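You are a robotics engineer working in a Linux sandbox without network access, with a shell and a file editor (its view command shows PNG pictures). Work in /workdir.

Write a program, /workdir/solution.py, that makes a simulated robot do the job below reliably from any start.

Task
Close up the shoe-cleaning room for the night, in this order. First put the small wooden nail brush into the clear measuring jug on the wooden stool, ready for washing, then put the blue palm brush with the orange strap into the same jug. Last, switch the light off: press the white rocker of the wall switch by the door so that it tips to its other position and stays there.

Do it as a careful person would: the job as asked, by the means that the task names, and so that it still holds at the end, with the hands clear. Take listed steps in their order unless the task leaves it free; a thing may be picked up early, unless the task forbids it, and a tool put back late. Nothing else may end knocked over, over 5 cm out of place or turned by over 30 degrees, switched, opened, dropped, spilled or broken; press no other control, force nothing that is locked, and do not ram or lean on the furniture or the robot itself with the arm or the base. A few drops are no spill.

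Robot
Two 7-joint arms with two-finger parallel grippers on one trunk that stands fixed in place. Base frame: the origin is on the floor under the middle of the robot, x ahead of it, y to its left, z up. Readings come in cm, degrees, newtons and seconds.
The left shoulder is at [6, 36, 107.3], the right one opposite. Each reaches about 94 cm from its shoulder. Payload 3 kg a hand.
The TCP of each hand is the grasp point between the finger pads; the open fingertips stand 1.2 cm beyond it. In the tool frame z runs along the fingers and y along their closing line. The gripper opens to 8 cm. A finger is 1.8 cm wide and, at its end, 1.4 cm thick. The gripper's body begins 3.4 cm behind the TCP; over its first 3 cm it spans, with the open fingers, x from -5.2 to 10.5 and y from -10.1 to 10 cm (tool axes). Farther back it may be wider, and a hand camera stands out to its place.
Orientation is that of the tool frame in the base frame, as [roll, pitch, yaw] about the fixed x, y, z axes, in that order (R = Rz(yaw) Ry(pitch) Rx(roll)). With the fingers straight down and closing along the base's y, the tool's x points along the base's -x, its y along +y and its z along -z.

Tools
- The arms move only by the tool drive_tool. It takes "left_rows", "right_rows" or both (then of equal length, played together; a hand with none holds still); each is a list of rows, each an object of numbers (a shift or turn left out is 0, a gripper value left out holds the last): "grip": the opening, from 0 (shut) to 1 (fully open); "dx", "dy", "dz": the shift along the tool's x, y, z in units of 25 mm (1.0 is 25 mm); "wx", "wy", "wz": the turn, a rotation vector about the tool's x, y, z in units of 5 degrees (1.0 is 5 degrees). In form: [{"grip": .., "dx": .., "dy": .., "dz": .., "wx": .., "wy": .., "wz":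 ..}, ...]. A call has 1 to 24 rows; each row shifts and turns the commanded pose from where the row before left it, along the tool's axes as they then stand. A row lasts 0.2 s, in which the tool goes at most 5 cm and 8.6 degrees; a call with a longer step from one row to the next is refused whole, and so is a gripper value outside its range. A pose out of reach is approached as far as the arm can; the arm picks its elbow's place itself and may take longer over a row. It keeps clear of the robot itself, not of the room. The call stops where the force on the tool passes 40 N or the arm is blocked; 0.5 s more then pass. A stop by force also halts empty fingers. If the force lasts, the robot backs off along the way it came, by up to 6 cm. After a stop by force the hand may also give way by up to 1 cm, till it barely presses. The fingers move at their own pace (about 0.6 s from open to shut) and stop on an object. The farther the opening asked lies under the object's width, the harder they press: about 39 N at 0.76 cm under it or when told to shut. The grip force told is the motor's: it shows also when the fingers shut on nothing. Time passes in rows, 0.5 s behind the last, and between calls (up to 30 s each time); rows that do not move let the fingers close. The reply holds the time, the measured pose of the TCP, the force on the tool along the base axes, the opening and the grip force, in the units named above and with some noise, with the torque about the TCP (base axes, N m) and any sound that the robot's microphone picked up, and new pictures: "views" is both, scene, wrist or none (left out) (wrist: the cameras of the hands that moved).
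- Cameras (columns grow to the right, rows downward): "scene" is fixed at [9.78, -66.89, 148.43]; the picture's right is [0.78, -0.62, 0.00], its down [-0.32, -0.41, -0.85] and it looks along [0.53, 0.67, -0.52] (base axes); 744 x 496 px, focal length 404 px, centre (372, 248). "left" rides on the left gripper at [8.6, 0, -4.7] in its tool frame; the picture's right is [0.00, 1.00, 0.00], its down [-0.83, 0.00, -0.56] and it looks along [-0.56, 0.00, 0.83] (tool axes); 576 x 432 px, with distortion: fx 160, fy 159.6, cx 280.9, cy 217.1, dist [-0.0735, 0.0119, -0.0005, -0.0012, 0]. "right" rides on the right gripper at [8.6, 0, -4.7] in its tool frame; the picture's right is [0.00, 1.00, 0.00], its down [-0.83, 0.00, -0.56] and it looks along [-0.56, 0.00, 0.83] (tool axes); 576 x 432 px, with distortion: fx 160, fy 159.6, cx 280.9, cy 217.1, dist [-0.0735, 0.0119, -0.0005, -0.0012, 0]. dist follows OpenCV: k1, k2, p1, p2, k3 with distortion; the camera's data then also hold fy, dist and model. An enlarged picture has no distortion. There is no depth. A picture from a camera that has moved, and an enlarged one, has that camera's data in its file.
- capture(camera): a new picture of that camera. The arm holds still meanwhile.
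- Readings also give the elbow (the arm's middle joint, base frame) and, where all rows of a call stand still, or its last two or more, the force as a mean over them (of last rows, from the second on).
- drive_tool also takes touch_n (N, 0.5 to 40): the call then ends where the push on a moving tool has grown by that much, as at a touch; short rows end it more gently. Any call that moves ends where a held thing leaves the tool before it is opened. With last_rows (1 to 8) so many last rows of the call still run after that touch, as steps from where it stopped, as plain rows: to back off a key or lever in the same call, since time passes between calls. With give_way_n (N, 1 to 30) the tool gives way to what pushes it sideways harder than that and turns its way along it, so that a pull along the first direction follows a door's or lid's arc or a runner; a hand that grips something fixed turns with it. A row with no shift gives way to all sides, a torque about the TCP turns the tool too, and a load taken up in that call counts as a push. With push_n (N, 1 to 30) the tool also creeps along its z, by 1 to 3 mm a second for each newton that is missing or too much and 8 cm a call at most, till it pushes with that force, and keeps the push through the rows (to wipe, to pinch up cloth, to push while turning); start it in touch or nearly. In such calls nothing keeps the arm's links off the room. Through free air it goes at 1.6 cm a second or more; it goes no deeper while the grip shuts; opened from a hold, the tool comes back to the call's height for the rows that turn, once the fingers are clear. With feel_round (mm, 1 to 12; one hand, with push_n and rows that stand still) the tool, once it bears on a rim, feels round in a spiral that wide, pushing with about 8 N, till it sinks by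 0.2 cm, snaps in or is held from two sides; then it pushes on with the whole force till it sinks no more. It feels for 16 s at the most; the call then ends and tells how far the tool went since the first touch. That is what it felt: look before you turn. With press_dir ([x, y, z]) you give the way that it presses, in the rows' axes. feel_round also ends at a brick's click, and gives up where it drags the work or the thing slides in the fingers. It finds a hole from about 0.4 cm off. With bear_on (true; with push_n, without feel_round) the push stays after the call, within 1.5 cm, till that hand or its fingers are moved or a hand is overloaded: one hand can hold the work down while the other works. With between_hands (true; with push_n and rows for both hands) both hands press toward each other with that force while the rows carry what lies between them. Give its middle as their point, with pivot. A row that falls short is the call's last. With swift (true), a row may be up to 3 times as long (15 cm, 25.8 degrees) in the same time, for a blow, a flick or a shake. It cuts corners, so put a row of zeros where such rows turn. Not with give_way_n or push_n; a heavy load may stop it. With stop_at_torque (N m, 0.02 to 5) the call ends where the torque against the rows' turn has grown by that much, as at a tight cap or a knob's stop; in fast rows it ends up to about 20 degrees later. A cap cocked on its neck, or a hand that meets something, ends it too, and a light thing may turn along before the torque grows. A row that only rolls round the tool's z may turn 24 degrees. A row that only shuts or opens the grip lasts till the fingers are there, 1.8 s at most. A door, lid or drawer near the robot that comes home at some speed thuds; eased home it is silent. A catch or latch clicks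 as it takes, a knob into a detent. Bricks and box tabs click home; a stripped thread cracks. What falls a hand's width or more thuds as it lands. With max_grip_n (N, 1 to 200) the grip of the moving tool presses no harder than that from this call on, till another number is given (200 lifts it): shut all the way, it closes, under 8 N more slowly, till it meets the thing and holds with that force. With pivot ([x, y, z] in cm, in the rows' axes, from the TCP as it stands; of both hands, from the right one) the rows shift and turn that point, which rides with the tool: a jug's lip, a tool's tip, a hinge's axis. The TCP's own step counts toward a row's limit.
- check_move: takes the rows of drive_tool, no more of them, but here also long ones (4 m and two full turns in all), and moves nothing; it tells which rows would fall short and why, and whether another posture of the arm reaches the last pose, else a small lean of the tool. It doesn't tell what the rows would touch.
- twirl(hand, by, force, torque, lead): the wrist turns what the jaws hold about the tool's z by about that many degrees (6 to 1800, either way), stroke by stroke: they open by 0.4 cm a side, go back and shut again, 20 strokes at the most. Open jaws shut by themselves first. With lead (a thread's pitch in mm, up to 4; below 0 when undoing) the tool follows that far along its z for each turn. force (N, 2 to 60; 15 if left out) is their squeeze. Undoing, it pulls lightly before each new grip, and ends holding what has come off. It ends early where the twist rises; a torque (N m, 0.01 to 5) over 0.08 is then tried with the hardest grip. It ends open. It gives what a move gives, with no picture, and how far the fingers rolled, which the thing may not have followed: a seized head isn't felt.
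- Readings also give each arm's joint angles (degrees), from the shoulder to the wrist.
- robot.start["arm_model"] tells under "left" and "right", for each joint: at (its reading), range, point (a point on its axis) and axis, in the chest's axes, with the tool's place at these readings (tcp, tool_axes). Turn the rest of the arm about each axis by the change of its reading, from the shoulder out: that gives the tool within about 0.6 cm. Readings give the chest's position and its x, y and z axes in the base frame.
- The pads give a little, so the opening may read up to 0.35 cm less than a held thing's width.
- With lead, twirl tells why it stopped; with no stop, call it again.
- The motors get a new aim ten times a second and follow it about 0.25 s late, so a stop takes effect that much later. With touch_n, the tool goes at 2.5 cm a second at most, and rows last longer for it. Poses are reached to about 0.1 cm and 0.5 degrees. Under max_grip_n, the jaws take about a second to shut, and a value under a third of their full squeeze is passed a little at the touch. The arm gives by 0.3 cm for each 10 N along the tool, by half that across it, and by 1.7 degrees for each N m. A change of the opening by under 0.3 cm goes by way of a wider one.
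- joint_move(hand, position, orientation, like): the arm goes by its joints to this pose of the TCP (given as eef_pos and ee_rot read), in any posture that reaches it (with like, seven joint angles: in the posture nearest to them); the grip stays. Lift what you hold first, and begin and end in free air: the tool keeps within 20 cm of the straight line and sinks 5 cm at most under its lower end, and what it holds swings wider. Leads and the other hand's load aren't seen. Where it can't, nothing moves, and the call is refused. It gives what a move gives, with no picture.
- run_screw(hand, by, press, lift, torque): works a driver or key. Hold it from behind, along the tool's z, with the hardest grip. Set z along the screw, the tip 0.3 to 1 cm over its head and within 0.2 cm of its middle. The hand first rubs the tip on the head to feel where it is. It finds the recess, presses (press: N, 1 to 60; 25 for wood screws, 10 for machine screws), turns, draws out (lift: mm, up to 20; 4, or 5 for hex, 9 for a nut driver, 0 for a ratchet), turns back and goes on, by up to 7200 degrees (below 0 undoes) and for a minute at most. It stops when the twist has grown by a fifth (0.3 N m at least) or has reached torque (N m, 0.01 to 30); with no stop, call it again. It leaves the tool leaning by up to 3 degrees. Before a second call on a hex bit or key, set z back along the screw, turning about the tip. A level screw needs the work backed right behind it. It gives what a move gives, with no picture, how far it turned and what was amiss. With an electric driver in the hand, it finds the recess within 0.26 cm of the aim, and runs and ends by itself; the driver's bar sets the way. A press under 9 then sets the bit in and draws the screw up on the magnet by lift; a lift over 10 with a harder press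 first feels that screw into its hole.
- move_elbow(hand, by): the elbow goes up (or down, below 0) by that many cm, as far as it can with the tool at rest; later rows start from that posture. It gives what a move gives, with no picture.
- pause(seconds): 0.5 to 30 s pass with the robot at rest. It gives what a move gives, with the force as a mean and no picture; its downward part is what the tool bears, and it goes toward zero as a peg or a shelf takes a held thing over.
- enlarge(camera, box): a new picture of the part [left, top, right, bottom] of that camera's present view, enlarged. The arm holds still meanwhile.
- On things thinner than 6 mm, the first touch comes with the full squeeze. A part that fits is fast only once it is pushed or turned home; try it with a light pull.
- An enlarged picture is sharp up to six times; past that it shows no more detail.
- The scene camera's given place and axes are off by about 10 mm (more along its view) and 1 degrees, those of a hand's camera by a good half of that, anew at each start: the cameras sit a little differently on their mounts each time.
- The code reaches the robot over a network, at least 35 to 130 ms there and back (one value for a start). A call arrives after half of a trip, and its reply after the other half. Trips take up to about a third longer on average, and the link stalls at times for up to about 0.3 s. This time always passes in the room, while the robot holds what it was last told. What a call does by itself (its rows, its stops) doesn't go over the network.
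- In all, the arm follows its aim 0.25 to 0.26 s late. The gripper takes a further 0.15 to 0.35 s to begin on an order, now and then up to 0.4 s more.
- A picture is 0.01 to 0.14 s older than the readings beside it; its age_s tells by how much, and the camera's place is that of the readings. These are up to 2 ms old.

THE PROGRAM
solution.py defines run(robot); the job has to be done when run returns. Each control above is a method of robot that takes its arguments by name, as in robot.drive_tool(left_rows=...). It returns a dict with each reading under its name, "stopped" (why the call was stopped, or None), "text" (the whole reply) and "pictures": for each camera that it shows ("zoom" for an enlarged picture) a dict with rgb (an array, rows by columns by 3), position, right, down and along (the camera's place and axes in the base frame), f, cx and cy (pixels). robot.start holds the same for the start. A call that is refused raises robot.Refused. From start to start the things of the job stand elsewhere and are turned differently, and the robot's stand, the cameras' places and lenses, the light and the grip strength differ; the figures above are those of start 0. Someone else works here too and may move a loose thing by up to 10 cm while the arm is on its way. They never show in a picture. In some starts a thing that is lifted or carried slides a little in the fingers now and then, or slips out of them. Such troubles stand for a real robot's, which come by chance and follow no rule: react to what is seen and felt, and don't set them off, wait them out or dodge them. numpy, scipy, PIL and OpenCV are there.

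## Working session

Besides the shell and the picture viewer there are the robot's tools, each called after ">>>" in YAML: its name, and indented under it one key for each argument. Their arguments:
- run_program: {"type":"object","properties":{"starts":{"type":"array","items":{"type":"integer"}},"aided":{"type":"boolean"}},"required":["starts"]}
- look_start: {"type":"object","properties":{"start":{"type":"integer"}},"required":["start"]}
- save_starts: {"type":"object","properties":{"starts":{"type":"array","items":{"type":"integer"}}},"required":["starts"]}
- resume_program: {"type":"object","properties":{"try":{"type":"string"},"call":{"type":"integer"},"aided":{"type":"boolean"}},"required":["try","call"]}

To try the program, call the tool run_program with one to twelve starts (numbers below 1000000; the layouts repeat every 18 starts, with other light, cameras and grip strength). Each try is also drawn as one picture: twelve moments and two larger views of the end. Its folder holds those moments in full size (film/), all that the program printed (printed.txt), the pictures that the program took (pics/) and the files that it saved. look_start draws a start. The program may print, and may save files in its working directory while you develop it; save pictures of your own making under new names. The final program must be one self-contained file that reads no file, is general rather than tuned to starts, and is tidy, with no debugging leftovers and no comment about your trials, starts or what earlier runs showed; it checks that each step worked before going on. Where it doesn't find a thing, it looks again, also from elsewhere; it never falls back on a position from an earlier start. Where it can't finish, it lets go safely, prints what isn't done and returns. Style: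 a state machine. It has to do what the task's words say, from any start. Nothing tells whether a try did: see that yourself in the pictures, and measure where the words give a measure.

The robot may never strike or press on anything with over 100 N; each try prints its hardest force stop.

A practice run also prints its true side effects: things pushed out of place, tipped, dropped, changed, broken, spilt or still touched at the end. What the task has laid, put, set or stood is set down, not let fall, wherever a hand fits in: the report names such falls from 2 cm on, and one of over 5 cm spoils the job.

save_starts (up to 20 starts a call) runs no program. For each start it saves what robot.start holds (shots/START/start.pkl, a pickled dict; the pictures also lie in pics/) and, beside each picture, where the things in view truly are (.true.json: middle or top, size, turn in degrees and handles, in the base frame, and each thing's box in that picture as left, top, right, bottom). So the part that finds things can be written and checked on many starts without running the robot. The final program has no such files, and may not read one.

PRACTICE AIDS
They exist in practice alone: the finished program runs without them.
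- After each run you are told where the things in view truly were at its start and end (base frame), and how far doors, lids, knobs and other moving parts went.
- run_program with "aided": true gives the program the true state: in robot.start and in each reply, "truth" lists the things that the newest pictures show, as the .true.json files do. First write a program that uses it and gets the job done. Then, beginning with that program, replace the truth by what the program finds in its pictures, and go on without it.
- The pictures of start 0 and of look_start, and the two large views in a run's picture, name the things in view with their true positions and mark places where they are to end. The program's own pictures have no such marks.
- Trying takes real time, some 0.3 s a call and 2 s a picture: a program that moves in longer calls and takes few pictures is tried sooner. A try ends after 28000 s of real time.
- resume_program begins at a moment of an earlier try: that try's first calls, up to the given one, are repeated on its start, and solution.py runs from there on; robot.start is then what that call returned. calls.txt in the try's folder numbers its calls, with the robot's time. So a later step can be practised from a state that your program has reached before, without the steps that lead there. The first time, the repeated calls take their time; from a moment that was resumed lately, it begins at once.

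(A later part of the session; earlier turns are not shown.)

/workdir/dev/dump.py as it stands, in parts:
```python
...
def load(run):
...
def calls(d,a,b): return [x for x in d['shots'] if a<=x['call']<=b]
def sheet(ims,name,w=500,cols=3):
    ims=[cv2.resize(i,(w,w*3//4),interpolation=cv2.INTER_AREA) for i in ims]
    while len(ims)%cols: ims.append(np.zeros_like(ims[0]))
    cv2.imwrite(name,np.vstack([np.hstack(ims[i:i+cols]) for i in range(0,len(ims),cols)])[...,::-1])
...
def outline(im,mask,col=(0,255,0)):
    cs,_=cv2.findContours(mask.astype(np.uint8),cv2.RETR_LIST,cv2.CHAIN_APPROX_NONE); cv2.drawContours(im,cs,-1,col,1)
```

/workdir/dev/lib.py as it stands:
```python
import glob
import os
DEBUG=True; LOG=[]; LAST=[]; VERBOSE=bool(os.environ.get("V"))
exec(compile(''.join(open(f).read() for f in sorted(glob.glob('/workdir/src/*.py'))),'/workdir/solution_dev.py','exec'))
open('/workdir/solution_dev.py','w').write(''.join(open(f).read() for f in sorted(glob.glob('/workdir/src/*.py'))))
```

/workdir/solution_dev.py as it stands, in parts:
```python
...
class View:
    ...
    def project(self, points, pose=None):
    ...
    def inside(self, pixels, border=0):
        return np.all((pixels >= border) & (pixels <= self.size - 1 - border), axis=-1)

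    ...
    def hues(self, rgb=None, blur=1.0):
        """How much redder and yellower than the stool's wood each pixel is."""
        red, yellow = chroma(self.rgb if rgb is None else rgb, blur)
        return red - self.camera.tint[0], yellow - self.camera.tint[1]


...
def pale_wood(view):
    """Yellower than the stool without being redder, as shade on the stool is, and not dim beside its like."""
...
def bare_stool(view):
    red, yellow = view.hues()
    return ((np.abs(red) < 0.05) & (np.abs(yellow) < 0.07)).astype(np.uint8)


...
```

```bash
cd /workdir/dev && cat t_show.py dump.py && cat ../src/80_job.py
```

```text
# t_show.py run brush call... : masks and the true outline
import dump,lib,sys,numpy as np,cv2
from lib import *
d=dump.load(sys.argv[1]); ims=[]; brush=BRUSHES[int(sys.argv[2])]
for c in sys.argv[3:]:
    a,b=map(int,c.split('-')) if '-' in c else (int(c),int(c))
    for x in dump.calls(d,a,b):
        v=x['view']; im=(255*(v.rgb/255.)**0.65).astype(np.uint8); dump.outline(im,brush.mask(v))
        cv2.putText(im,f"{x['call']} {x['cam']} {x['state']}",(5,20),0,0.7,(255,255,0),2)
        ims.append(im)
dump.sheet(ims,'/tmp/a.png',480 if len(ims)>6 else 560,4 if len(ims)>9 else 3)
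import pickle,glob,cv2,numpy as np,lib
def load(run):
    f=(glob.glob(f'/workdir/runs/{run}/dump.pkl') or glob.glob(f'/workdir/runs/{run}*/dump.pkl'))[0]
    d=pickle.load(open(f,'rb'))
    C={}
    for k,(e,t) in d['cams'].items():
        C[k]=lib.Camera(); C[k].mount_error=e; C[k].tint=t
    d['C']=C
    if d['stool']: d['S']=lib.Stool(*d['stool'])
    for x in d['shots']:
        p=dict(x['pic']); p['rgb']=cv2.imdecode(p['rgb'],1)
        x['view']=lib.View(C[x['cam']],p)
        x['T']={t['name']:t for t in x['truth'] or []}
    return d
def calls(d,a,b): return [x for x in d['shots'] if a<=x['call']<=b]
def sheet(ims,name,w=500,cols=3):
    ims=[cv2.resize(i,(w,w*3//4),interpolation=cv2.INTER_AREA) for i in ims]
    while len(ims)%cols: ims.append(np.zeros_like(ims[0]))
    cv2.imwrite(name,np.vstack([np.hstack(ims[i:i+cols]) for i in range(0,len(ims),cols)])[...,::-1])
def dots(im,view,pts,col=(255,0,0),r=2):
    for p in view.project(pts):
        if np.all(np.abs(p)<5000): cv2.circle(im,(int(round(p[0])),int(round(p[1]))),r,col,-1)
def outline(im,mask,col=(0,255,0)):
    cs,_=cv2.findContours(mask.astype(np.uint8),cv2.RETR_LIST,cv2.CHAIN_APPROX_NONE); cv2.drawContours(im,cs,-1,col,1)
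# ---------------------------------------------------------------- the job

BRUSHES = (NAIL_BRUSH, PALM_BRUSH)
MOST_SETBACKS, MOST_STEPS = 14, 160
TOUCH = 3.0
IN_JUG = "in the jug"


def pitched(degrees):
    """The fingers, from straight down, raised toward the wall."""
    return turn("y", -np.radians(degrees)) @ FINGERS_DOWN


def region(centre, half):
    return corners(centre - half, centre + half)


def lookouts(arm, stool):
    """Two places over the stool from which a hand's camera sees it from different sides."""
    for aside, yaw, pitch in ((10.0, -50, 0), (5.0, 50, 20)):
        yield make_pose(stool.middle + (0.0, arm.side * aside, 38.0),
                        turn("z", arm.side * np.radians(yaw)) @ FINGERS_DOWN @ turn("y", np.radians(pitch)))


class Job:
    """A state machine: each state is a method that returns the next state, or None at the end."""

    def __init__(self, robot):
        self.arms = [Arm(robot, name) for name in HANDS]
        self.eyes = Eyes(robot, self.arms)
        self.room = Room()
        self.arm = self.arms[1]
        self.brush = self.grasp = self.release = self.held = None
        self.spare_place = None  # the pose in which the hand can set down what it holds
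        self.in_jug = set()
        self.balked = []  # grasps that the arm could not carry through
        self.lit_level = robot.start["pictures"]["scene"]["rgb"].mean()
        self.light_off = False

    def run(self):
        state, steps, setbacks = self.survey, 0, 0
        while state is not None:
            steps += 1
            if steps > MOST_STEPS or setbacks > MOST_SETBACKS:
                state = self.give_up
            try:
                state = state()
            except (Trouble, self.eyes.robot.Refused) as trouble:
                print(f"{state.__name__}: {trouble}")
                setbacks += 1
                state = None if state == self.give_up else self.recover
        for brush in BRUSHES:
            if brush not in self.in_jug:
                print(f"Not done: the {brush.name} is not in the jug.")
        print("Done: both brushes are in the jug and the light is off." if self.light_off
              else "Not done: the light is still on.")

    # ------------------------------------------------------------ moving

    def bulk(self, arm):
        """The points of a hand and of what it holds, in the tool's frame."""
        if arm is self.arm and self.held is not None:
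            return np.vstack([hand_points(arm.reading("width")), place(self.held, self.brush.body)])
        return OPEN_HAND

    def travel(self, arm, goal, **options):
        arm.move(self.room.route(arm, arm.aim, goal, self.bulk(arm)), **options)

    def rest(self, arm):
        """Take a hand out of the way, to where its camera overlooks the stool."""
        goal = make_pose(REST_PLACE * (1, arm.side, 1), FINGERS_DOWN)
        if self.room.switch is None:
            arm.move([make_pose(np.maximum(arm.aim[:3, 3], goal[:3, 3] * UP - 15), arm.aim[:3, :3]), goal])
        elif max(gap(arm.aim, goal)) > 0.5:
            self.travel(arm, goal)
        arm.unwind()

    def take_arm(self, arm):
        if arm is not self.arm:
            self.rest(self.arm)
        self.arm = arm

    def reach_over(self, arm, pose, opening):
        self.take_arm(arm)
        self.travel(arm, pose)
        arm.set_opening(opening)

    def lower(self, waypoints, step, slack):
        """Come down gently; tells whether the hand got to the end, or within the slack of its height."""
        return (self.arm.try_move(waypoints, step, touch_n=TOUCH)
                or abs(self.arm.aim[2, 3] - waypoints[-1][2, 3]) < slack)

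    def let_go(self):
        """Open the fingers by no more than it takes to free them."""
        if self.arm.reading("grip_force") > 5.0:
            opening = min(self.arm.reading("width") + RELEASE_OPENING, FULL_OPENING)
            self.arm.drive([{"grip": opening / FULL_OPENING}, {}, {}, {}])
        self.held = None

    def set_down(self):
        self.travel(self.arm, self.spare_place, step=3.0)
        self.arm.try_move([shifted(self.spare_place, -0.3 * UP)], 0.4, touch_n=TOUCH)
        self.let_go()

    # ------------------------------------------------------------ looking

    def stool_views(self, names=None):
        return self.eyes.look(self.room.stool.corners(rise=JUG_HEIGHT, margin=2.0), names)

    def search(self, name, finder):
        """Seek a thing on the stool, from where the cameras are and then from elsewhere."""
        found = finder(self.stool_views())
        for arm in self.arms:
            for pose in lookouts(arm, self.room.stool):
                if found is None:
                    self.take_arm(arm)
                    self.travel(arm, pose)
                    found = finder(self.stool_views())
        if found is None:
            raise Trouble(f"the {name} is not to be seen")
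        return found

    def track_jug(self):
        """Look whether the jug has been moved; tells whether it was seen."""
        stool, last = self.room.stool, self.room.jug
        jug = find_jug(self.eyes.look(region(last[:3, 3] + 7 * UP, (11, 11, 8))), stool, last)
        if jug is None or gap(jug, last)[0] > 2.0:
            jug = find_jug(self.stool_views(), stool, last)
        self.room.jug = last if jug is None else jug
        return jug is not None

    def track_brush(self):
        """Look whether the brush that is to be taken has been moved."""
        last = self.room.lying[self.brush]
        pose = refind_brush(self.brush, self.eyes.look(region(last[:3, 3], (7, 7, 3))), last)
        if pose is None:
            pose = self.whereabouts(self.brush, self.stool_views())
        if pose is None or pose is IN_JUG:
            raise Trouble(f"the {self.brush.name} is out of sight")
        self.room.lying[self.brush] = pose

    def whereabouts(self, brush, views):
        """The pose of a brush that lies beside the jug or on its rim, IN_JUG, or None."""
        def beside_jug(pose):
            return pose is not None and np.linalg.norm((pose - jug)[:2, 3]) > JUG_FOOT + 1.0

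        stool, jug = self.room.stool, self.room.jug
        pose = find_brush(brush, views, stool)
        if beside_jug(pose):
            return pose
        pose = find_brush(brush, views, stool, JUG_HEIGHT)
        if pose is not None and jug_distance(pose[:3, 3], jug) < 4.0:
            return pose
        if brush in self.in_jug or shows_in_jug(brush, views, jug) > 5.0:
            return IN_JUG
        pose = find_brush(brush, views, stool, upturned=True)
        return pose if beside_jug(pose) else None

    # ------------------------------------------------------------ states

    def survey(self):
        """Find the stool, and measure the cameras' mounts on the marks in its top."""
        reach = corners((*ARMS_REACH[0], STOOL_HEIGHT), (*ARMS_REACH[1], STOOL_HEIGHT))
        overviews = self.eyes.look(reach, HANDS)
        stool = find_stool(overviews, STOOL_HEIGHT)
        if stool is None:
            raise Trouble("the stool is not to be seen")
        top = stool.corners(margin=4.0)
        views = self.eyes.look(top, ("right", "left", "scene"))
        for view in views:
            measure_tint(view, stool)
        for arm in self.arms:
            arm.move([make_pose((stool.middle[0], arm.aim[1, 3], 100.0), FINGERS_DOWN)])
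            for pose in lookouts(arm, stool):
                arm.move([pose])
                views += self.eyes.look(top, [arm.name])
            self.rest(arm)
        if calibrate(views, stool) > 0.2:
            raise Trouble("the cameras do not agree on the stool")
        self.room.stool = find_stool(overviews, stool.height) or stool
        return self.locate_switch

    def locate_switch(self):
        """Find the switch, and with it the wall, and see which half of the rocker stands out."""
        nearest = self.room.stool.high[0] - 2.0
        wall = corners((nearest + 10, *WALL_PATCH[0]), (nearest + 10, *WALL_PATCH[1]))
        self.take_arm(self.arms[1])
        views = []
        for y, z in ((-32, 130), (-12, 118), (-22, 112), (-5, 130), (-40, 118)):
            self.arm.move([make_pose((min(nearest - 15, 50.0), y, z), pitched(45))])
            views = views[-1:] + self.eyes.look(wall, [self.arm.name])
            guess, clarity = find_switch(views, nearest) if len(views) == 2 else (None, 0.0)
            if clarity > 0.55:
                break
        else:
            raise Trouble("the switch is not to be seen")
        views = []
        for aside in (13.0, -13.0):
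            self.arm.move([make_pose(guess + (-17.0, aside, 6.0), pitched(45))])
            views += self.eyes.look(region(guess, 6.0), [self.arm.name])
        switch, proud_half, fit = fit_rocker(views, guess)
        if fit < 0.55:
            raise Trouble("the rocker is not to be made out")
        self.room.switch, self.room.proud_half = switch, proud_half
        return self.take_stock

    def take_stock(self):
        """See where the jug and the brushes are, and choose what is to be done next."""
        room = self.room
        self.rest(self.arm)
        room.jug = self.search("jug", lambda views: find_jug(views, room.stool, room.jug))
        room.lying = {}
        for brush in BRUSHES:
            where = self.search(brush.name, lambda views: self.whereabouts(brush, views))
            if where is IN_JUG:
                self.in_jug.add(brush)
            else:
                self.in_jug.discard(brush)
                room.lying[brush] = where
        self.brush = next(iter(room.lying), None)
        return self.press_switch if self.brush is None else self.approach

    def approach(self):
        """Choose a grasp that an arm can carry through, and go to over it."""
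        room = self.room

        def feasible(grasp):
            arm, width = grasp.arm, 2 * self.brush.half[1]
            bulk = np.vstack([hand_points(width), place(grasp.held, self.brush.body)])
            there = room.route(arm, arm.aim, grasp.pose, OPEN_HAND) + [grasp.pose]
            return room.passable(arm, there) and first_feasible(
                plan_releases(room, arm, self.brush, grasp.held, width, grasp.pose),
                lambda release: room.passable(arm, there + room.route(arm, grasp.pose, release.pose, bulk)
                                              + [release.pose]), tries=6) is not None

        grasps = sorted(plan_grasps(room, self.arms, self.brush, room.lying[self.brush]),
                        key=lambda grasp: grasp.cost + 4.0 * sum(alike(grasp, other) for other in self.balked))
        self.grasp = first_feasible(grasps, feasible)
        if self.grasp is None:
            return self.push_clear
        self.reach_over(self.grasp.arm, self.grasp.pose, self.grasp.opening)
        return self.close_in

    def push_clear(self):
        """Push a brush that the fingers cannot get round to where there is room for them."""
        room = self.room
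        jug, pose = room.jug, room.lying[self.brush]
        push = first_feasible(plan_pushes(room, self.arms, self.brush, pose), lambda push: room.passable(
            push.arm,
            room.route(push.arm, push.arm.aim, push.pose, OPEN_HAND) + [push.pose, shifted(push.pose, push.shift)]))
        if push is None:
            raise Trouble(f"there is no way to get at the {self.brush.name}")
        self.reach_over(push.arm, push.pose, FULL_OPENING)
        self.track_jug()
        self.track_brush()
        if max(gap(room.jug, jug)[0], gap(room.lying[self.brush], pose)[0]) > 0.8:
            return self.approach
        self.arm.move([push.pose], 1.0, touch_n=TOUCH)
        self.arm.try_move([shifted(push.pose, push.shift)], 0.4, touch_n=TOUCH)
        self.arm.move([push.pose], 1.0)
        return self.take_stock

    def close_in(self):
        """Come down round the brush in two stages, looking before each whether all is still in place."""
        for rise, step in ((3.5, 1.0), (0.0, 0.4)):
            self.track_jug()
            self.track_brush()
            grasp = same_plan(plan_grasps(self.room, [self.arm], self.brush, self.room.lying[self.brush]), self.grasp)
            if grasp is None:
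                return self.approach
            self.grasp = grasp
            above = make_pose((*grasp.pose[:2, 3], self.arm.aim[2, 3]), grasp.pose[:3, :3])
            if not self.lower([above, shifted(grasp.pose, rise * UP)], step, 0.4):
                self.balked.append(grasp)
                raise Trouble(f"the fingers did not get round the {self.brush.name}: {self.arm.readings['stopped']}")
        return self.pick_up

    def pick_up(self):
        """Shut the fingers and lift the brush a little, out from under the jug's rim."""
        arm = self.arm
        arm.set_opening(0.0)
        if arm.holding():
            self.held = self.grasp.held
            del self.room.lying[self.brush]
            self.spare_place = plan_side_step(self.room, self.brush, arm.aim, self.bulk(arm))
            arm.move([shifted(arm.aim, UP), shifted(self.spare_place, 3.0 * UP)], 1.0)
        if not arm.holding():
            raise Trouble(f"the {self.brush.name} is not in the fingers")
        return self.carry

    def releases(self):
        return plan_releases(self.room, self.arm, self.brush, self.held, self.arm.reading("width"), self.arm.aim)

    def carry(self):
        """Bring the brush to over the jug."""
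        self.release = first_feasible(self.releases(), lambda release: self.room.passable(
            self.arm, self.room.route(self.arm, self.arm.aim, release.pose, self.bulk(self.arm)) + [release.pose]))
        if self.release is None:
            return self.put_back
        self.travel(self.arm, self.release.pose, step=3.0)
        return self.take_aim

    def take_aim(self):
        """See where the jug is and how the brush lies in the fingers by now."""
        if not self.track_jug():
            for pose in lookouts(self.arm, self.room.stool):
                self.travel(self.arm, pose, step=3.0)
                if self.track_jug():
                    return self.carry
            return self.put_back
        tool = self.arm.pose()
        views = self.eyes.look(region((tool @ self.held)[:3, 3], self.brush.half[0] + 1.5))
        held = find_held_brush(self.brush, views, tool, self.held)
        if held is None:
            return self.put_back
        self.held = held
        self.release = same_plan(self.releases(), self.release)
        return self.carry if self.release is None else self.put_in

    def put_in(self):
        """Lower the brush into the jug as far as the fingers go, and let go of it there."""
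        arm, goal, jug = self.arm, self.release.pose, self.room.jug
        arm.move([make_pose((*goal[:2, 3], arm.aim[2, 3]), goal[:3, :3])], 1.0)
        if not self.lower([goal], 0.4, 1.0):
            raise Trouble(f"the {self.brush.name} did not go in: {arm.readings['stopped']}")
        if self.track_jug() and gap(self.room.jug, jug)[0] > 1.5:
            return self.carry
        self.let_go()
        arm.move([shifted(arm.aim, 4.0 * UP)], 1.0)
        return self.check_jug

    def put_back(self):
        """Set the brush down where it was taken, to take it afresh."""
        self.set_down()
        self.balked.append(self.grasp)
        raise Trouble(f"the {self.brush.name} could not be brought into the jug as it was held")

    def check_jug(self):
        """Look down into the jug."""
        self.arm.set_opening(FULL_OPENING)
        self.arm.move([shifted(self.arm.aim, 6.0 * UP)])
        views = self.eyes.look(region(self.room.jug[:3, 3] + 6 * UP, 7.0))
        if self.whereabouts(self.brush, views) is IN_JUG:
            self.in_jug.add(self.brush)
        return self.take_stock

    def press_switch(self):
        """Creep onto the half of the rocker that stands out till it clicks, and see the room go dark."""
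        self.take_arm(self.arms[1])
        arm, axes = self.arm, pitched(70)
        edge = axes @ (-0.9, 0.0, 1.2)  # the edge of the fingertips that meets the rocker
        flush = make_pose(self.room.switch + self.room.proud_half * 0.7 * ROCKER_HALF_HEIGHT * UP - edge, axes)
        arm.set_opening(0.0)
        arm.move([shifted(flush, (-15.0, 0, 0)), shifted(flush, (-4.0, 0, 0))])
        arm.move([shifted(flush, (-1.3, 0, 0))], 0.3, touch_n=TOUCH)
        for depth in np.arange(-1.2, 0.7, 0.1):
            moved = arm.try_move([shifted(flush, (depth, 0, 0))], touch_n=5.0)
            if not moved or "click" in str(arm.readings.get("heard")) or arm.reading("wrist_force")[0] < -5.0:
                break
        arm.move([shifted(arm.aim, (-8.0, 0, 0))], 2.0)
        self.rest(arm)
        self.light_off = self.eyes.light_level() < 0.5 * self.lit_level
        if not self.light_off:
            self.room.switch = None
            raise Trouble("the light did not go out")
        return None

    def recover(self):
        """Get clear of whatever is near, and take the job up again where it stands."""
        if self.room.stool is None or self.room.switch is None:
            for arm in self.arms:
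                self.rest(arm)
            return self.survey if self.room.stool is None else self.locate_switch
        self.arm.drive([{}])
        if self.held is not None and self.arm.holding():
            return self.carry
        self.let_go()
        return self.take_stock

    def give_up(self):
        """Set down what is held, and draw the hands back."""
        if self.held is not None and self.arm.holding():
            self.set_down()
        self.let_go()
        for arm in self.arms:
            self.rest(arm)
        return None


def run(robot):
    Job(robot).run()
```

```bash
cd /workdir && cat src/50_switch.py src/60_arm.py
```

```text
# ---------------------------------------------------------------- the switch
# Its place is the middle of the rocker's crease. The wall faces the robot.

ROCKER_HALF_WIDTH, ROCKER_HALF_HEIGHT, ROCKER_RISE = 2.2, 2.8, 0.7
WALL_PATCH = ((-60.0, 90.0), (40.0, 150.0))  # the stretch of y and z in which a switch can be reached


def brightness(rgb):
    return np.log(rgb.astype(np.float32).mean(axis=-1) + 4.0)


def find_switch(views, nearest):
    """The place at which all views show an even, light rectangle in a darker frame, and how clearly."""
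    step = 0.25
    grid = np.roll(level_grid(*WALL_PATCH, 0.0, step), 1, axis=-1)
    wide, tall = round(ROCKER_HALF_WIDTH / step), round(ROCKER_HALF_HEIGHT / step)
    best = (None, -np.inf)
    for depth in np.arange(nearest, ARMS_REACH[1][0], 0.75):
        grid[..., 0] = depth
        score = 0.0
        for view in views:
            light = brightness(view.sample(grid))
            steps = []
            for axis, half, strip in ((0, wide, (2 * tall - 3, 2)), (1, tall, (2, 2 * wide - 3))):
                smooth = cv2.blur(light, strip)
                steps += [np.roll(smooth, side * (half - 2), axis) - np.roll(smooth, side * (half + 3), axis)
                          for side in (-1, 1)]
            steps = np.tanh(np.array(steps) / 0.5)
            score = score + (steps.min(axis=0) + steps.mean(axis=0)) / (2 * len(views))
        if score.max() > best[1]:
            best = (grid[np.unravel_index(score.argmax(), score.shape)].copy(), score.max())
    return best


def fit_rocker(views, guess):
    """From views at a slant: the switch's place, the half that stands out (1 is the upper), and the fit."""
    lights = [cv2.GaussianBlur(brightness(view.rgb), (0, 0), 1.0) for view in views]
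    heights = np.linspace(-0.9, 0.9, 16) * ROCKER_HALF_HEIGHT
    widths = np.linspace(-0.8, 0.8, 4) * ROCKER_HALF_WIDTH

    def scores(places, proud, blur):
        total = 0.0
        for view, light in zip(views, lights):
            far = np.sign(guess[1] - view.pose()[1, 3])
            edge = np.array([(far * ROCKER_HALF_WIDTH, z, far, 0) for z in heights]
                            + [(y, end * ROCKER_HALF_HEIGHT, 0, end) for y in widths for end in (-1, 1)])
            rise = ROCKER_RISE * np.maximum(proud * edge[:, 1], 0) / ROCKER_HALF_HEIGHT
            inner, outer = (read(light, view.project(
                places[:, None] + np.column_stack([-rise, edge[:, :2] + side * blur * edge[:, 2:]])))
                for side in (-1, 1))
            total = total + np.tanh((inner - outer) / 0.5).mean(axis=1) / len(views)
        return total

    fits = []
    for proud in (1, -1):
        best = guess
        for blur, span in ((0.4, 2.0), (0.15, 0.5), (0.06, 0.2)):
            places = best + list(itertools.product(np.linspace(-span, span, 15), repeat=3))
            score = scores(places, proud, blur)
            best = places[score.argmax()]
        fits.append((best, proud, score.max()))
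    return max(fits, key=lambda fit: fit[2])


# ---------------------------------------------------------------- the robot

FULL_OPENING = 8.0
WRIST_BACK, WRIST_ASIDE, WRIST_RADIUS = 20.7, 8.8, 6.5
UPPER_ARM, FOREARM = 32.7, 39.3
PLATFORM = ((-60.0, -50.0, 0.0), (17.0, 50.0, 74.0))  # the robot's own table, with all under it
REST_PLACE, REST_JOINTS = np.array([42.0, 30.0, 112.0]), [0, -35, 0, 145, 0, 70, 0]


class Arm:
    """One arm with its gripper."""

    def __init__(self, robot, name):
        self.robot, self.name = robot, name
        self.readings = robot.start
        self.shoulder = np.add(robot.start["chest position"], robot.start["arm_model"][name]["point"][0])
        self.side = np.sign(self.shoulder[1])
        self.aim = self.pose()

    def reading(self, name):
        return self.readings[f"{self.name}_{name}"]

    def pose(self):
        return make_pose(self.reading("eef_pos"),
                         Rotation.from_euler("xyz", self.reading("ee_rot"), degrees=True).as_matrix())

    def holding(self):
        return 1.5 < self.reading("width") < FULL_OPENING - 1.0 and self.reading("grip_force") > 5.0

    def easy_yaw(self, positions):
        """The yaw of the hand at which its last joint stands in the middle of its range."""
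        x, y, _ = np.moveaxis(positions - self.shoulder, -1, 0)
        return np.arctan2(y, x) - self.side * np.pi / 4

    def twist(self, poses):
        """How far the hand is turned from its easy yaw."""
        spin = poses[..., :3, :3] @ FINGERS_DOWN
        yaw = np.arctan2(spin[..., 1, 0] - spin[..., 0, 1], spin[..., 0, 0] + spin[..., 1, 1])
        return (yaw - self.easy_yaw(poses[..., :3, 3]) + np.pi) % (2 * np.pi) - np.pi

    def strain(self, poses):
        """A cost that grows as the arm nears the ends of its joints or its own table; zero where it is at ease."""
        fingers = poses[..., :3, 2]
        flange = poses[..., :3, 3] - WRIST_BACK * fingers - self.shoulder
        lean = np.arctan2(np.sum(fingers[..., :2] * unit(flange[..., :2]), axis=-1), -fingers[..., 2])
        out = np.linalg.norm(flange[..., :2], axis=-1) - WRIST_ASIDE * np.cos(lean)
        up = flange[..., 2] - WRIST_ASIDE * np.sin(lean)
        span = np.hypot(out, up)
        bend = np.arccos(np.minimum((span ** 2 + FOREARM ** 2 - UPPER_ARM ** 2) / (2 * span * FOREARM), 1.0))
        backward = np.degrees(bend + lean - np.arctan2(up, out))
        wrist = self.shoulder + np.concatenate([out[..., None] * unit(flange[..., :2]), up[..., None]], axis=-1)
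        return (excess(span, 66, 3) + excess(backward, 93, 15) + excess(np.degrees(np.abs(self.twist(poses))), 110, 25)
                + excess(-box_distance(wrist, *PLATFORM), -11.0, 1.5))

    def rows(self, path):
        rows = []
        for start, end in zip([self.aim, *path], path):
            step = np.linalg.inv(start) @ end
            values = np.append(step[:3, 3] / 2.5, Rotation.from_matrix(step[:3, :3]).as_rotvec(degrees=True) / 5)
            rows.append(dict(zip(("dx", "dy", "dz", "wx", "wy", "wz"), values.tolist())))
        return rows

    def can_follow(self, waypoints):
        reply = self.robot.check_move(**{f"{self.name}_rows": self.rows(waypoints)})
        if DEBUG: LOG.append(('check', self.name, reply["text"][:250]))
        return "fall short" not in reply["text"]

    def drive(self, rows, **options):
        self.readings = self.robot.drive_tool(**{f"{self.name}_rows": rows}, **options)

    def try_move(self, waypoints, step=4.0, **options):
        """Go through the waypoints in straight lines; tells whether the hand got there unhindered."""
        path = [pose for start, end in zip([self.aim, *waypoints], waypoints) if max(gap(start, end)) > 1e-3
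                for pose in between(start, end, step, 7.0)]
        for first in range(0, len(path), 24):
            part = path[first:first + 24]
            self.drive(self.rows(part), **options)
            distance, angle = gap(self.pose(), part[-1])
            if self.readings["stopped"] or distance > 1.0 or angle > np.radians(4):
                self.aim = self.pose()
                return False
            self.aim = part[-1]
        return True

    def move(self, waypoints, step=4.0, **options):
        if not self.try_move(waypoints, step, **options):
            raise Trouble(f"the {self.name} hand did not get there: {self.readings['stopped'] or 'out of reach'}")

    def unwind(self):
        """At rest, bring the elbow back over the shoulder if it has crept round. The hand ends where it is."""
        if abs(self.reading("joint angles")[0]) > 40:
            with contextlib.suppress(self.robot.Refused):
                self.readings = self.robot.joint_move(hand=self.name, position=self.reading("eef_pos"),
                                                      orientation=self.reading("ee_rot"), like=REST_JOINTS)
                self.aim = self.pose()

    def set_opening(self, opening):
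        self.drive([{"grip": min(opening / FULL_OPENING, 1.0)}])


class Eyes:
    """The scene camera and the cameras on the hands."""

    def __init__(self, robot, arms):
        self.robot = robot
        self.arms = {arm.name: arm for arm in arms}
        self.wide = {name: View(Camera(), robot.start["pictures"][name]) for name in ("scene", *self.arms)}
        self.mounts = {arm.name: np.linalg.inv(arm.pose()) @ self.wide[arm.name].told for arm in arms}

    def look(self, points, names=None):
        """Enlarged pictures round these points, from those of the cameras that face them."""
        views = []
        for name in names or self.wide:
            wide = self.wide[name]
            if name in self.arms:
                wide.told = self.arms[name].pose() @ self.mounts[name]
            pixels = np.clip(wide.project(points), 0, wide.size)
            low, high = pixels.min(axis=0), pixels.max(axis=0)
            if np.all(high - low > 4):
                half = wide.size / 2 * max(1 / 6, *((high - low) / wide.size))
                middle = np.clip((low + high) / 2, half, wide.size - half)
                reply = self.robot.enlarge(camera=name, box=[int(edge) for edge in (*middle - half, *middle + half)])
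                views.append(View(wide.camera, reply["pictures"]["zoom"]))
        return views

    def light_level(self):
        return self.robot.capture(camera="scene")["pictures"]["scene"]["rgb"].mean()
```

```bash
cd /workdir && cat src/70_plan.py; cat mk.sh; cat dev/harness.py
```

```text
# ---------------------------------------------------------------- room for the hand

WALL_BEHIND_ROCKER = 1.3
DOOR_CORNER = np.array([-10.7, -19.3])  # from the switch to the corner of the door's frame, which juts from the wall
HAND_RADIUS = 11.5
RELEASE_OPENING = 0.7
PUSH_RUN_UP, PUSH_LENGTH = 1.3, 5.0


def surface(low, high):
    """Points about a centimetre apart on the faces of a box."""
    points = np.array(list(itertools.product(
        *(np.linspace(a, b, int(np.ceil((b - a) / 1.2)) + 1) for a, b in zip(low, high)))))
    return points[box_distance(points, low, high) > -1e-6]


HAND_BODY = np.vstack([surface(*box) for box in (
    ((-1.9, -10.15, -4.5), (1.9, 10.15, -3.4)),  # front of the gripper
    ((-2.8, -10.3, -11.0), (2.8, 10.3, -5.5)),  # its back
    ((-5.25, -1.6, -8.2), (-3.0, 1.6, -4.5)),  # box on its side
    ((7.5, -1.3, -8.4), (11.0, 1.3, -4.8)),  # camera
    ((3.0, -0.8, -10.0), (7.5, 0.8, -6.5)),  # camera's stalk
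    ((-4.4, -9.0, -15.2), (4.4, 9.0, -11.2)),  # flange
)])
WRIST_RING = np.array([(WRIST_ASIDE * np.cos(a), WRIST_ASIDE * np.sin(a), -WRIST_BACK)
                       for a in np.radians(range(0, 360, 30))])


def hand_points(opening):
    fingers = [(x, side * (opening / 2 + outer * np.interp(z, (-2.3, 1.2), (2.6, 1.45))), z)
               for x in (-1.0, 1.0) for side in (-1, 1) for outer in (0, 1) for z in np.linspace(-3.4, 1.2, 10)]
    return np.vstack([fingers, HAND_BODY])


OPEN_HAND = hand_points(FULL_OPENING)


class Room:
    """Where things were last seen."""

    def __init__(self):
        self.stool = self.switch = self.proud_half = self.jug = None
        self.lying = {}

    def fixed_clearance(self, poses, points):
        """How far these points of the tool, and the wrist, stay from the wall, the door and the robot's table."""
        def wall_distance(spots):
            x, y = np.moveaxis(spots[..., :2] - self.switch[:2], -1, 0)
            return np.minimum(WALL_BEHIND_ROCKER - x, corner_distance(DOOR_CORNER[0] - x, y - DOOR_CORNER[1]))

        spots = place(poses, points)
        wrist = wall_distance(poses[..., :3, 3] - WRIST_BACK * poses[..., :3, 2]) - WRIST_RADIUS
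        return np.minimum(np.minimum(wall_distance(spots), box_distance(spots, *PLATFORM)).min(axis=-1), wrist)

    def crowding(self, poses, points, brush, from_above=True):
        """A cost for the hand coming close to anything but this brush at these poses."""
        spots = place(poses, points)
        clearances = [self.fixed_clearance(poses, points), jug_distance(spots, self.jug, from_above).min(axis=-1),
                      jug_distance(place(poses, WRIST_RING), self.jug).min(axis=-1) - WRIST_RADIUS]
        clearances += [other.distance(spots, pose).min(axis=-1) + 1.0
                       for other, pose in self.lying.items() if other is not brush]
        return sum(excess(-room, -3.0, 1.0) + excess(-room, -1.0, 0.2) for room in clearances)

    def raised(self, pose, points):
        """The pose, lifted where need be till these points of the tool pass over the jug."""
        lowest = place(pose, points)[:, 2].min()
        return shifted(pose, max(self.stool.height + JUG_HEIGHT + 3.0 - lowest, 0.0) * UP)

    def route(self, arm, start, goal, points):
        """Waypoints over the jug to the goal, or to over it. The hand turns upright, well over the stool."""
        start, goal = self.raised(start, points), self.raised(goal, points)
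        distance, angle = gap(start, goal)
        if distance < 5.0 and angle < np.radians(12):
            return [start, goal]
        ends, room, to_door = [], HAND_RADIUS + 2.5, unit(np.array([1.0, -1.0]))
        for pose in (start, goal):
            spot = pose[:3, 3].copy()
            spot[:2] = np.clip(spot[:2], self.stool.low + 9.0, self.stool.high - 9.0)
            spot[0] = np.clip(spot[0], PLATFORM[1][0] + room, self.switch[0] - room)
            spot[:2] -= to_door * max(room + to_door @ (spot[:2] - self.switch[:2] - DOOR_CORNER), 0.0)
            out = spot[:2] - arm.shoulder[:2]
            spot[:2] = arm.shoulder[:2] + unit(out) * np.clip(np.linalg.norm(out), 30.0, 68.0)
            ends.append(np.append(spot, arm.easy_yaw(pose[:3, 3]) + arm.twist(pose)))
        upright = [self.raised(make_pose(spot, turn("z", yaw) @ FINGERS_DOWN), points)
                   for *spot, yaw in np.linspace(*ends, 3)]
        return [start, make_pose(upright[0][:3, 3], start[:3, :3]), *upright,
                make_pose(upright[-1][:3, 3], goal[:3, :3]), goal]

    def passable(self, arm, waypoints):
        """Whether an arm can go through these waypoints without its hand meeting what is fixed."""
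        path = np.concatenate([between(start, end, 2.0, 7.0) for start, end in zip(waypoints, waypoints[1:])])
        return self.fixed_clearance(path, OPEN_HAND).min() > 0.5 and arm.can_follow(waypoints)


class Plan(NamedTuple):
    """A pose of one hand, with its opening and the pose that the brush has in it."""
    cost: float
    arm: Arm
    pose: np.ndarray
    opening: float
    held: np.ndarray


class Push(NamedTuple):
    """A pose of one open hand, and the shift with which it pushes from there."""
    cost: float
    arm: Arm
    pose: np.ndarray
    shift: np.ndarray


def plan_grasps(room, arms, brush, pose):
    """Ways to take a brush that lies at this pose across its back, the best first.

    Where the jug or the wall is in the way, the hand leans along the brush, takes it toward one
    end, and comes a little askew.
    """
    frame, corner = brush.footprint(pose)
    opening = min(2 * corner[1] + 2.8, FULL_OPENING)
    points = hand_points(opening)
    flip, pitch, end, skew, roll = np.transpose(list(itertools.product(
        (0, 1), np.linspace(-2 / 3, 1, 6), np.linspace(-1, 1, 5), np.linspace(-1, 1, 5), (-1, 0, 1))))
    level = frame[:3, :3] @ turn("z", np.pi * flip) @ FINGERS_DOWN
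    axes = (turn("z", np.radians(20) * skew) @ level
            @ turn("x", np.radians(8) * roll) @ turn("y", np.radians(45) * pitch))
    spots = frame[:3, 3] + (corner[0] - 2.0) * end[:, None] * level[:, :, 0]
    spots[:, 2] = np.maximum(pose[2, 3] - 0.1, room.stool.height + 0.5 - (axes[:, 2] @ points.T).min(axis=1))
    poses = make_pose(spots, axes)
    held = np.linalg.inv(poses) @ pose
    cost = (1.5 * pitch ** 2 + 1.5 * end ** 2 + 2.5 * skew ** 2 + 1.5 * roll ** 2
            + excess(spots[:, 2] - pose[2, 3], 0.4, 0.3) + room.crowding(poses, points, brush)
            + excess(-brush.distance(place(poses, points), pose).min(axis=1), -0.6, 0.2))
    over_jug = room.jug[:3, 3] + JUG_HEIGHT * UP
    plans = []
    for arm in arms:
        release = make_pose(over_jug, turn("z", arm.easy_yaw(over_jug)) @ FINGERS_DOWN)
        travel = np.linalg.norm(pose[:3, 3] - arm.shoulder) / 100 + np.abs(arm.twist(poses)) / 10
        total = cost + arm.strain(poses) + min(arm.strain(release), 8.0) / 2 + travel
        plans += [Plan(total[k], arm, poses[k], opening, held[k]) for k in np.flatnonzero(total < 30)]
    return sorted(plans, key=lambda plan: plan.cost)


def plan_side_step(room, brush, pose, points):
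    """The pose close by from which these points of the tool can rise without brushing the jug."""
    shifts = level_grid((-4, -4), (4.1, 4.1), 0.0, 0.5).reshape(-1, 3)
    poses = shifted(pose, shifts)
    cost = (2.0 * np.linalg.norm(shifts, axis=1) + room.crowding(poses, points, brush)
            + excess(-room.stool.inset(poses[:, :3, 3]), -2.0, 0.5))
    return poses[cost.argmin()]


def plan_releases(room, arm, brush, held, width, start):
    """Ways to hold the brush as deep in the jug as the fingers go, the best first."""
    load = place(held, brush.body)
    points = np.vstack([load, hand_points(width + RELEASE_OPENING)])
    near = points[points[:, 2] > -9.0]
    heights = JUG_HEIGHT + np.arange(-3.0, 4.0, 0.25)
    yaws = make_pose(room.jug[:3, 3], turn("z", arm.easy_yaw(room.jug[:3, 3]) + np.radians(range(-150, 151, 15))))
    plans = []
    for pitch, roll in itertools.product((-20, -10, 0, 10, 20), (-8, 0, 8)):
        axes = FINGERS_DOWN @ turn("x", np.radians(roll)) @ turn("y", np.radians(pitch))
        hanging = load @ axes.T
        middle = (hanging.min(axis=0) + hanging.max(axis=0)) / 2
        poses = make_pose([(*-share * middle[:2], height) for share in (1.0, 0.8, 0.6) for height in heights], axes)
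        depth = JUG_HEIGHT - poses[:, 2, 3] - hanging[:, 2].min()
        cost = (excess(-mouth_distance(place(poses, near)).min(axis=1), -0.75, 0.2) + excess(-depth, -2.0, 0.5)
                + excess(-mouth_distance(place(poses, load)).min(axis=1), -1.2, 0.4)
                - 0.5 * depth + (pitch / 15) ** 2 + (roll / 8) ** 2)
        poses = yaws @ poses[cost.argmin()]
        total = (cost.min() + arm.strain(poses) + excess(-room.fixed_clearance(poses, points), -3.0, 0.5)
                 + 0.5 * np.abs(arm.twist(poses) - arm.twist(start)))
        plans += [Plan(total[k], arm, poses[k], width + RELEASE_OPENING, held) for k in np.flatnonzero(total < 20)]
    return sorted(plans, key=lambda plan: plan.cost)


def plan_pushes(room, arms, brush, pose):
    """Ways to push a brush along or across itself with one finger, to where it can be taken; the best first."""
    def clearance(at):
        body = place(at, brush.body)
        return min([jug_distance(body, room.jug, from_above=False).min()] + [
            other.distance(body, lies).min() for other, lies in room.lying.items() if other is not brush])

    frame, corner = brush.footprint(pose)
    yaw, pitch, side = np.transpose(list(itertools.product(range(0, 360, 15), range(-30, 46, 15), (-1, 1))))
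    axes = frame[:3, :3] @ turn("z", np.radians(yaw)) @ FINGERS_DOWN @ turn("y", np.radians(pitch))
    finger = axes[:, :, 1] * side[:, None] * (FULL_OPENING / 2 + 0.7) + 0.5 * axes[:, :, 2]
    pushes = []
    for axis, sign in itertools.product((0, 1), (-1, 1)):
        way = sign * frame[:3, axis]
        end = shifted(pose, PUSH_LENGTH * way)
        if (min(clearance(at) for at in between(pose, end, 1.0, 7.0)) < min(clearance(pose), 0.5) - 0.4
                or room.stool.inset(end[:3, 3]) < min(room.stool.inset(pose[:3, 3]) - 0.5, 6.0)):
            continue
        gain = min([grasp.cost for grasp in plan_grasps(room, arms, brush, end)[:1]] + [30.0])
        spots = frame[:3, 3] - (corner[axis] + 1.0 + PUSH_RUN_UP) * way - finger
        spots[:, 2] = frame[2, 3] - corner[2] + 0.8 - (axes[:, 2] @ OPEN_HAND.T).min(axis=1)
        poses, shift = make_pose(spots, axes), (PUSH_RUN_UP + PUSH_LENGTH) * way
        crowding = [room.crowding(shifted(poses, share * shift), OPEN_HAND, brush, from_above=share == 0)
                    for share in (0, 0.5, 1)]
        cost = (gain + np.max(crowding, axis=0) + (pitch / 30) ** 2 + excess(spots[:, 2] - frame[2, 3], 0.8, 0.2)
                + excess(-brush.distance(place(poses, OPEN_HAND), pose).min(axis=1), -0.6, 0.2))
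        for arm in arms:
            total = cost + np.maximum(arm.strain(poses), arm.strain(shifted(poses, shift)))
            pushes += [Push(total[k], arm, poses[k], shift) for k in np.flatnonzero(total < 60)]
    return sorted(pushes, key=lambda push: push.cost)


def alike(plan, other):
    return plan.arm is other.arm and gap(plan.pose, other.pose)[1] < np.radians(9)


def first_feasible(plans, feasible, tries=40):
    """The first plan that passes the test; those much like one that failed are skipped."""
    failed = []
    for plan in plans:
        if len(failed) == tries:
            break
        if not any(alike(plan, other) for other in failed):
            if feasible(plan):
                return plan
            failed.append(plan)
    return None


def same_plan(plans, old):
    """The plan that stands where an earlier one did, and is not much worse, or None."""
    close = [(gap(plan.pose, old.pose), plan) for plan in plans if plan.arm is old.arm and plan.cost < old.cost + 4.0]
    close = [(distance + 10 * angle, plan) for (distance, angle), plan in close
             if distance < 1.0 and angle < np.radians(6)]
    return min(close, key=lambda item: item[0])[1] if close else None


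#!/bin/bash
# mk.sh dev|final
cd /workdir
if [ "$1" = final ]; then cat src/*.py | grep -v 'if DEBUG' > solution.py; else cat src/*.py dev/harness.py $2 > solution.py; fi
python -c "import ast;ast.parse(open('solution.py').read())" && wc -l solution.py


# ================================================================ development harness
DEBUG = True; VERBOSE = False
LOG = []; LAST = []; HOOK = None
import pickle as _pk, time as _time, traceback as _tb
np.set_printoptions(precision=2, suppress=True, linewidth=200)
_plain_run = run
def run(robot):
    out = open('log.txt', 'w'); shots = []; now = {'truth': {}, 't': 0, 'state': '', 'calls': 0}
    def note(*a): print(f"[{now['t']:.0f}s c{now['calls']}]", *a, file=out, flush=True)
    def wrap(name):
        f = getattr(robot, name)
        def g(**k):
            try: r = f(**k)
            except robot.Refused as e:
                now['calls'] += 1; note('   ! REFUSED', name, str(e)[:200]); raise
            now['calls'] += 1
            if name == 'joint_move': note('   ! joint_move', k['hand'], np.round(r[k['hand'] + '_joint angles']), r['t'] - now['t'])
            for t in r.get('truth', []) or []: now['truth'][t['name']] = t
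            now['t'] = r.get('t', now['t'])
            if r.get('stopped') or r.get('heard'): note('   !', name, r.get('stopped'), r.get('heard'), {h: (r.get(h+'_eef_pos'), r.get(h+'_width')) for h in HANDS if h+'_rows' in k})
            if name == 'drive_tool' and job.held is not None and NAMES[job.brush] in now['truth']:
                h = job.arm.name; t = now['truth'][NAMES[job.brush]]
                R = Rotation.from_euler('xyz', r[h+'_ee_rot'], degrees=True).as_matrix()
                note('       inhand', (np.array(t['centre']) - r[h+'_eef_pos']) @ R, 'tilt', t.get('tilt'), 'yaw', t.get('yaw'), 'rot', r[h+'_ee_rot'], 'w', r[h+'_width'], 'g', r[h+'_grip_force'])
            if name == 'enlarge':
                p = dict(r['pictures']['zoom']); p['rgb'] = cv2.imencode('.png', p['rgb'])[1]
                shots.append(dict(cam=k['camera'], state=now['state'], call=now['calls'], pic=p, truth=r.get('truth'), jug=job.room.jug, brush=job.brush and job.brush.name, held=job.held,
                                  tool={a.name: a.pose() for a in job.arms}))
            return r
        return g
    class P:
        start = robot.start; Refused = robot.Refused
    for n in ('drive_tool', 'enlarge', 'capture', 'check_move', 'pause', 'joint_move'): setattr(P, n, staticmethod(wrap(n)))
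    job = Job(P)
    NAMES = {NAIL_BRUSH: 'nail brush', PALM_BRUSH: 'blue palm brush'}
    def report():
        T = now['truth']; room = job.room
        for l in LOG: note('    ', *l)
        LOG.clear()
        if room.jug is not None and 'measuring jug' in T:
            j = T['measuring jug']; a = np.radians(j['yaw'])
            note('     jug', room.jug[:2, 3], 'err', room.jug[:2, 3] - (j['centre'][:2] - 1.5 * np.array([np.cos(a), np.sin(a)])), round((np.degrees(heading(room.jug) - a) + 180) % 360 - 180, 1), 'tilt', j.get('tilt'))
        for b, p in room.lying.items():
            if NAMES[b] in T:
                t = T[NAMES[b]]; note('    ', b.name, p[:3, 3], 'up', round(p[2, 2], 2), 'err', p[:2, 3] - t['centre'][:2], round((np.degrees(heading(p)) - t['yaw'] + 90) % 180 - 90, 1), 'true z', t['centre'][2], t.get('tilt'))
        if job.held is not None:
            p = job.arm.pose() @ job.held; t = T.get(NAMES[job.brush], {})
            note('     held', job.held[:3, 3], 'pitch', round(np.degrees(np.arcsin(job.held[2, 0]))), 'at', p[:3, 3], 'true', t.get('centre'), t.get('tilt'))
    def trace(name):
        f = getattr(job, name)
        def g():
            now['state'] = name; t0 = _time.process_time()
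            try:
                return f()
            except Exception as e:
                note('  TROUBLE', repr(e))
                if not isinstance(e, Trouble): note(_tb.format_exc())
                raise
            finally:
                a = job.arm
                note(name, f'cpu {_time.process_time() - t0:.1f}', a.name, a.reading('eef_pos'), a.reading('ee_rot'), 'w', a.reading('width'), 'q', np.round(a.reading('joint angles')).astype(int), 'aimerr', np.round(a.pose()[:3, 3] - a.aim[:3, 3], 2))
                if name == 'approach' and job.grasp: note('     grasp cost', round(job.grasp.cost, 1), job.grasp.pose[:3, 3], 'tilt', round(np.degrees(np.arccos(min(1, -job.grasp.pose[2, 2])))))
                if name in ('carry', 'take_aim') and job.release: note('     release cost', round(job.release.cost, 1), job.release.pose[:3, 3])
                if name == 'locate_switch': note('     switch', job.room.switch, job.room.proud_half, now['truth'].get('light switch rocker', {}).get('pivot'))
                if name == 'survey' and job.room.stool: note('     stool', job.room.stool.low, job.room.stool.high, job.room.stool.height)
                report()
        g.__name__ = name
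        setattr(job, name, g)
    for n in STATES:
        if hasattr(job, n): trace(n)
    if HOOK: HOOK(job, now, note, robot)
    try:
        job.run()
    finally:
        s = job.room.stool
        _pk.dump(dict(shots=shots, cams={n: (v.camera.mount_error, v.camera.tint) for n, v in job.eyes.wide.items()}, stool=s and (s.low, s.high, s.height), switch=job.room.switch), open('dump.pkl', 'wb'))
STATES = 'survey locate_switch take_stock approach close_in pick_up carry take_aim put_in check_jug press_switch recover give_up push_clear put_back'.split()
```

```bash
cd /workdir/dev && cat lib.py | head -20; cat > t_bare.py <<'E'
import dump,lib,sys,numpy as np,cv2
from lib import *
d=dump.load(sys.argv[1]); ims=[]
a,b=map(int,sys.argv[2].split('-'))
print({k:c.tint for k,c in d['C'].items()})
for x in dump.calls(d,a,b):
    v=x['view']; t=x['T'].get('nail brush')
    if not t: continue
    c=np.array(t['centre'])+[0,0,1]; p=v.project(c).astype(int)
    red,yel=v.hues()
    if not v.inside(p,3): continue
    print(x['call'],x['cam'],p,red[p[1]-2:p[1]+3,p[0]-2:p[0]+3].mean().round(3),yel[p[1]-2:p[1]+3,p[0]-2:p[0]+3].mean().round(3),v.rgb[p[1],p[0]])
    im=v.rgb.copy(); dump.outline(im,bare_stool(v),(255,0,0)); dump.outline(im,pale_wood(v))
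    cv2.putText(im,f"{x['call']} {x['cam']} {x['state']}",(5,20),0,0.7,(255,255,0),2)
    ims+= [v.rgb,im]
dump.sheet(ims,'/tmp/a.png',560,2)
E
python t_bare.py 020_start57 27-31
```

```text
import glob
import os
DEBUG=True; LOG=[]; LAST=[]; VERBOSE=bool(os.environ.get("V"))
exec(compile(''.join(open(f).read() for f in sorted(glob.glob('/workdir/src/*.py'))),'/workdir/solution_dev.py','exec'))
open('/workdir/solution_dev.py','w').write(''.join(open(f).read() for f in sorted(glob.glob('/workdir/src/*.py'))))
{'scene': array([0.2506895 , 0.19898677], dtype=float32), 'left': array([0.2525115 , 0.20408177], dtype=float32), 'right': array([0.17910147, 0.16073227], dtype=float32)}
27 scene [641 154] 0.013 0.029 [74 56 43]
28 left [205 155] 0.009 0.214 [100  75  46]
29 right [ 73 154] 0.013 0.217 [110  90  60]
30 scene [641 154] 0.016 0.025 [72 54 42]
31 left [205 155] 0.009 0.21 [111  83  53]
```

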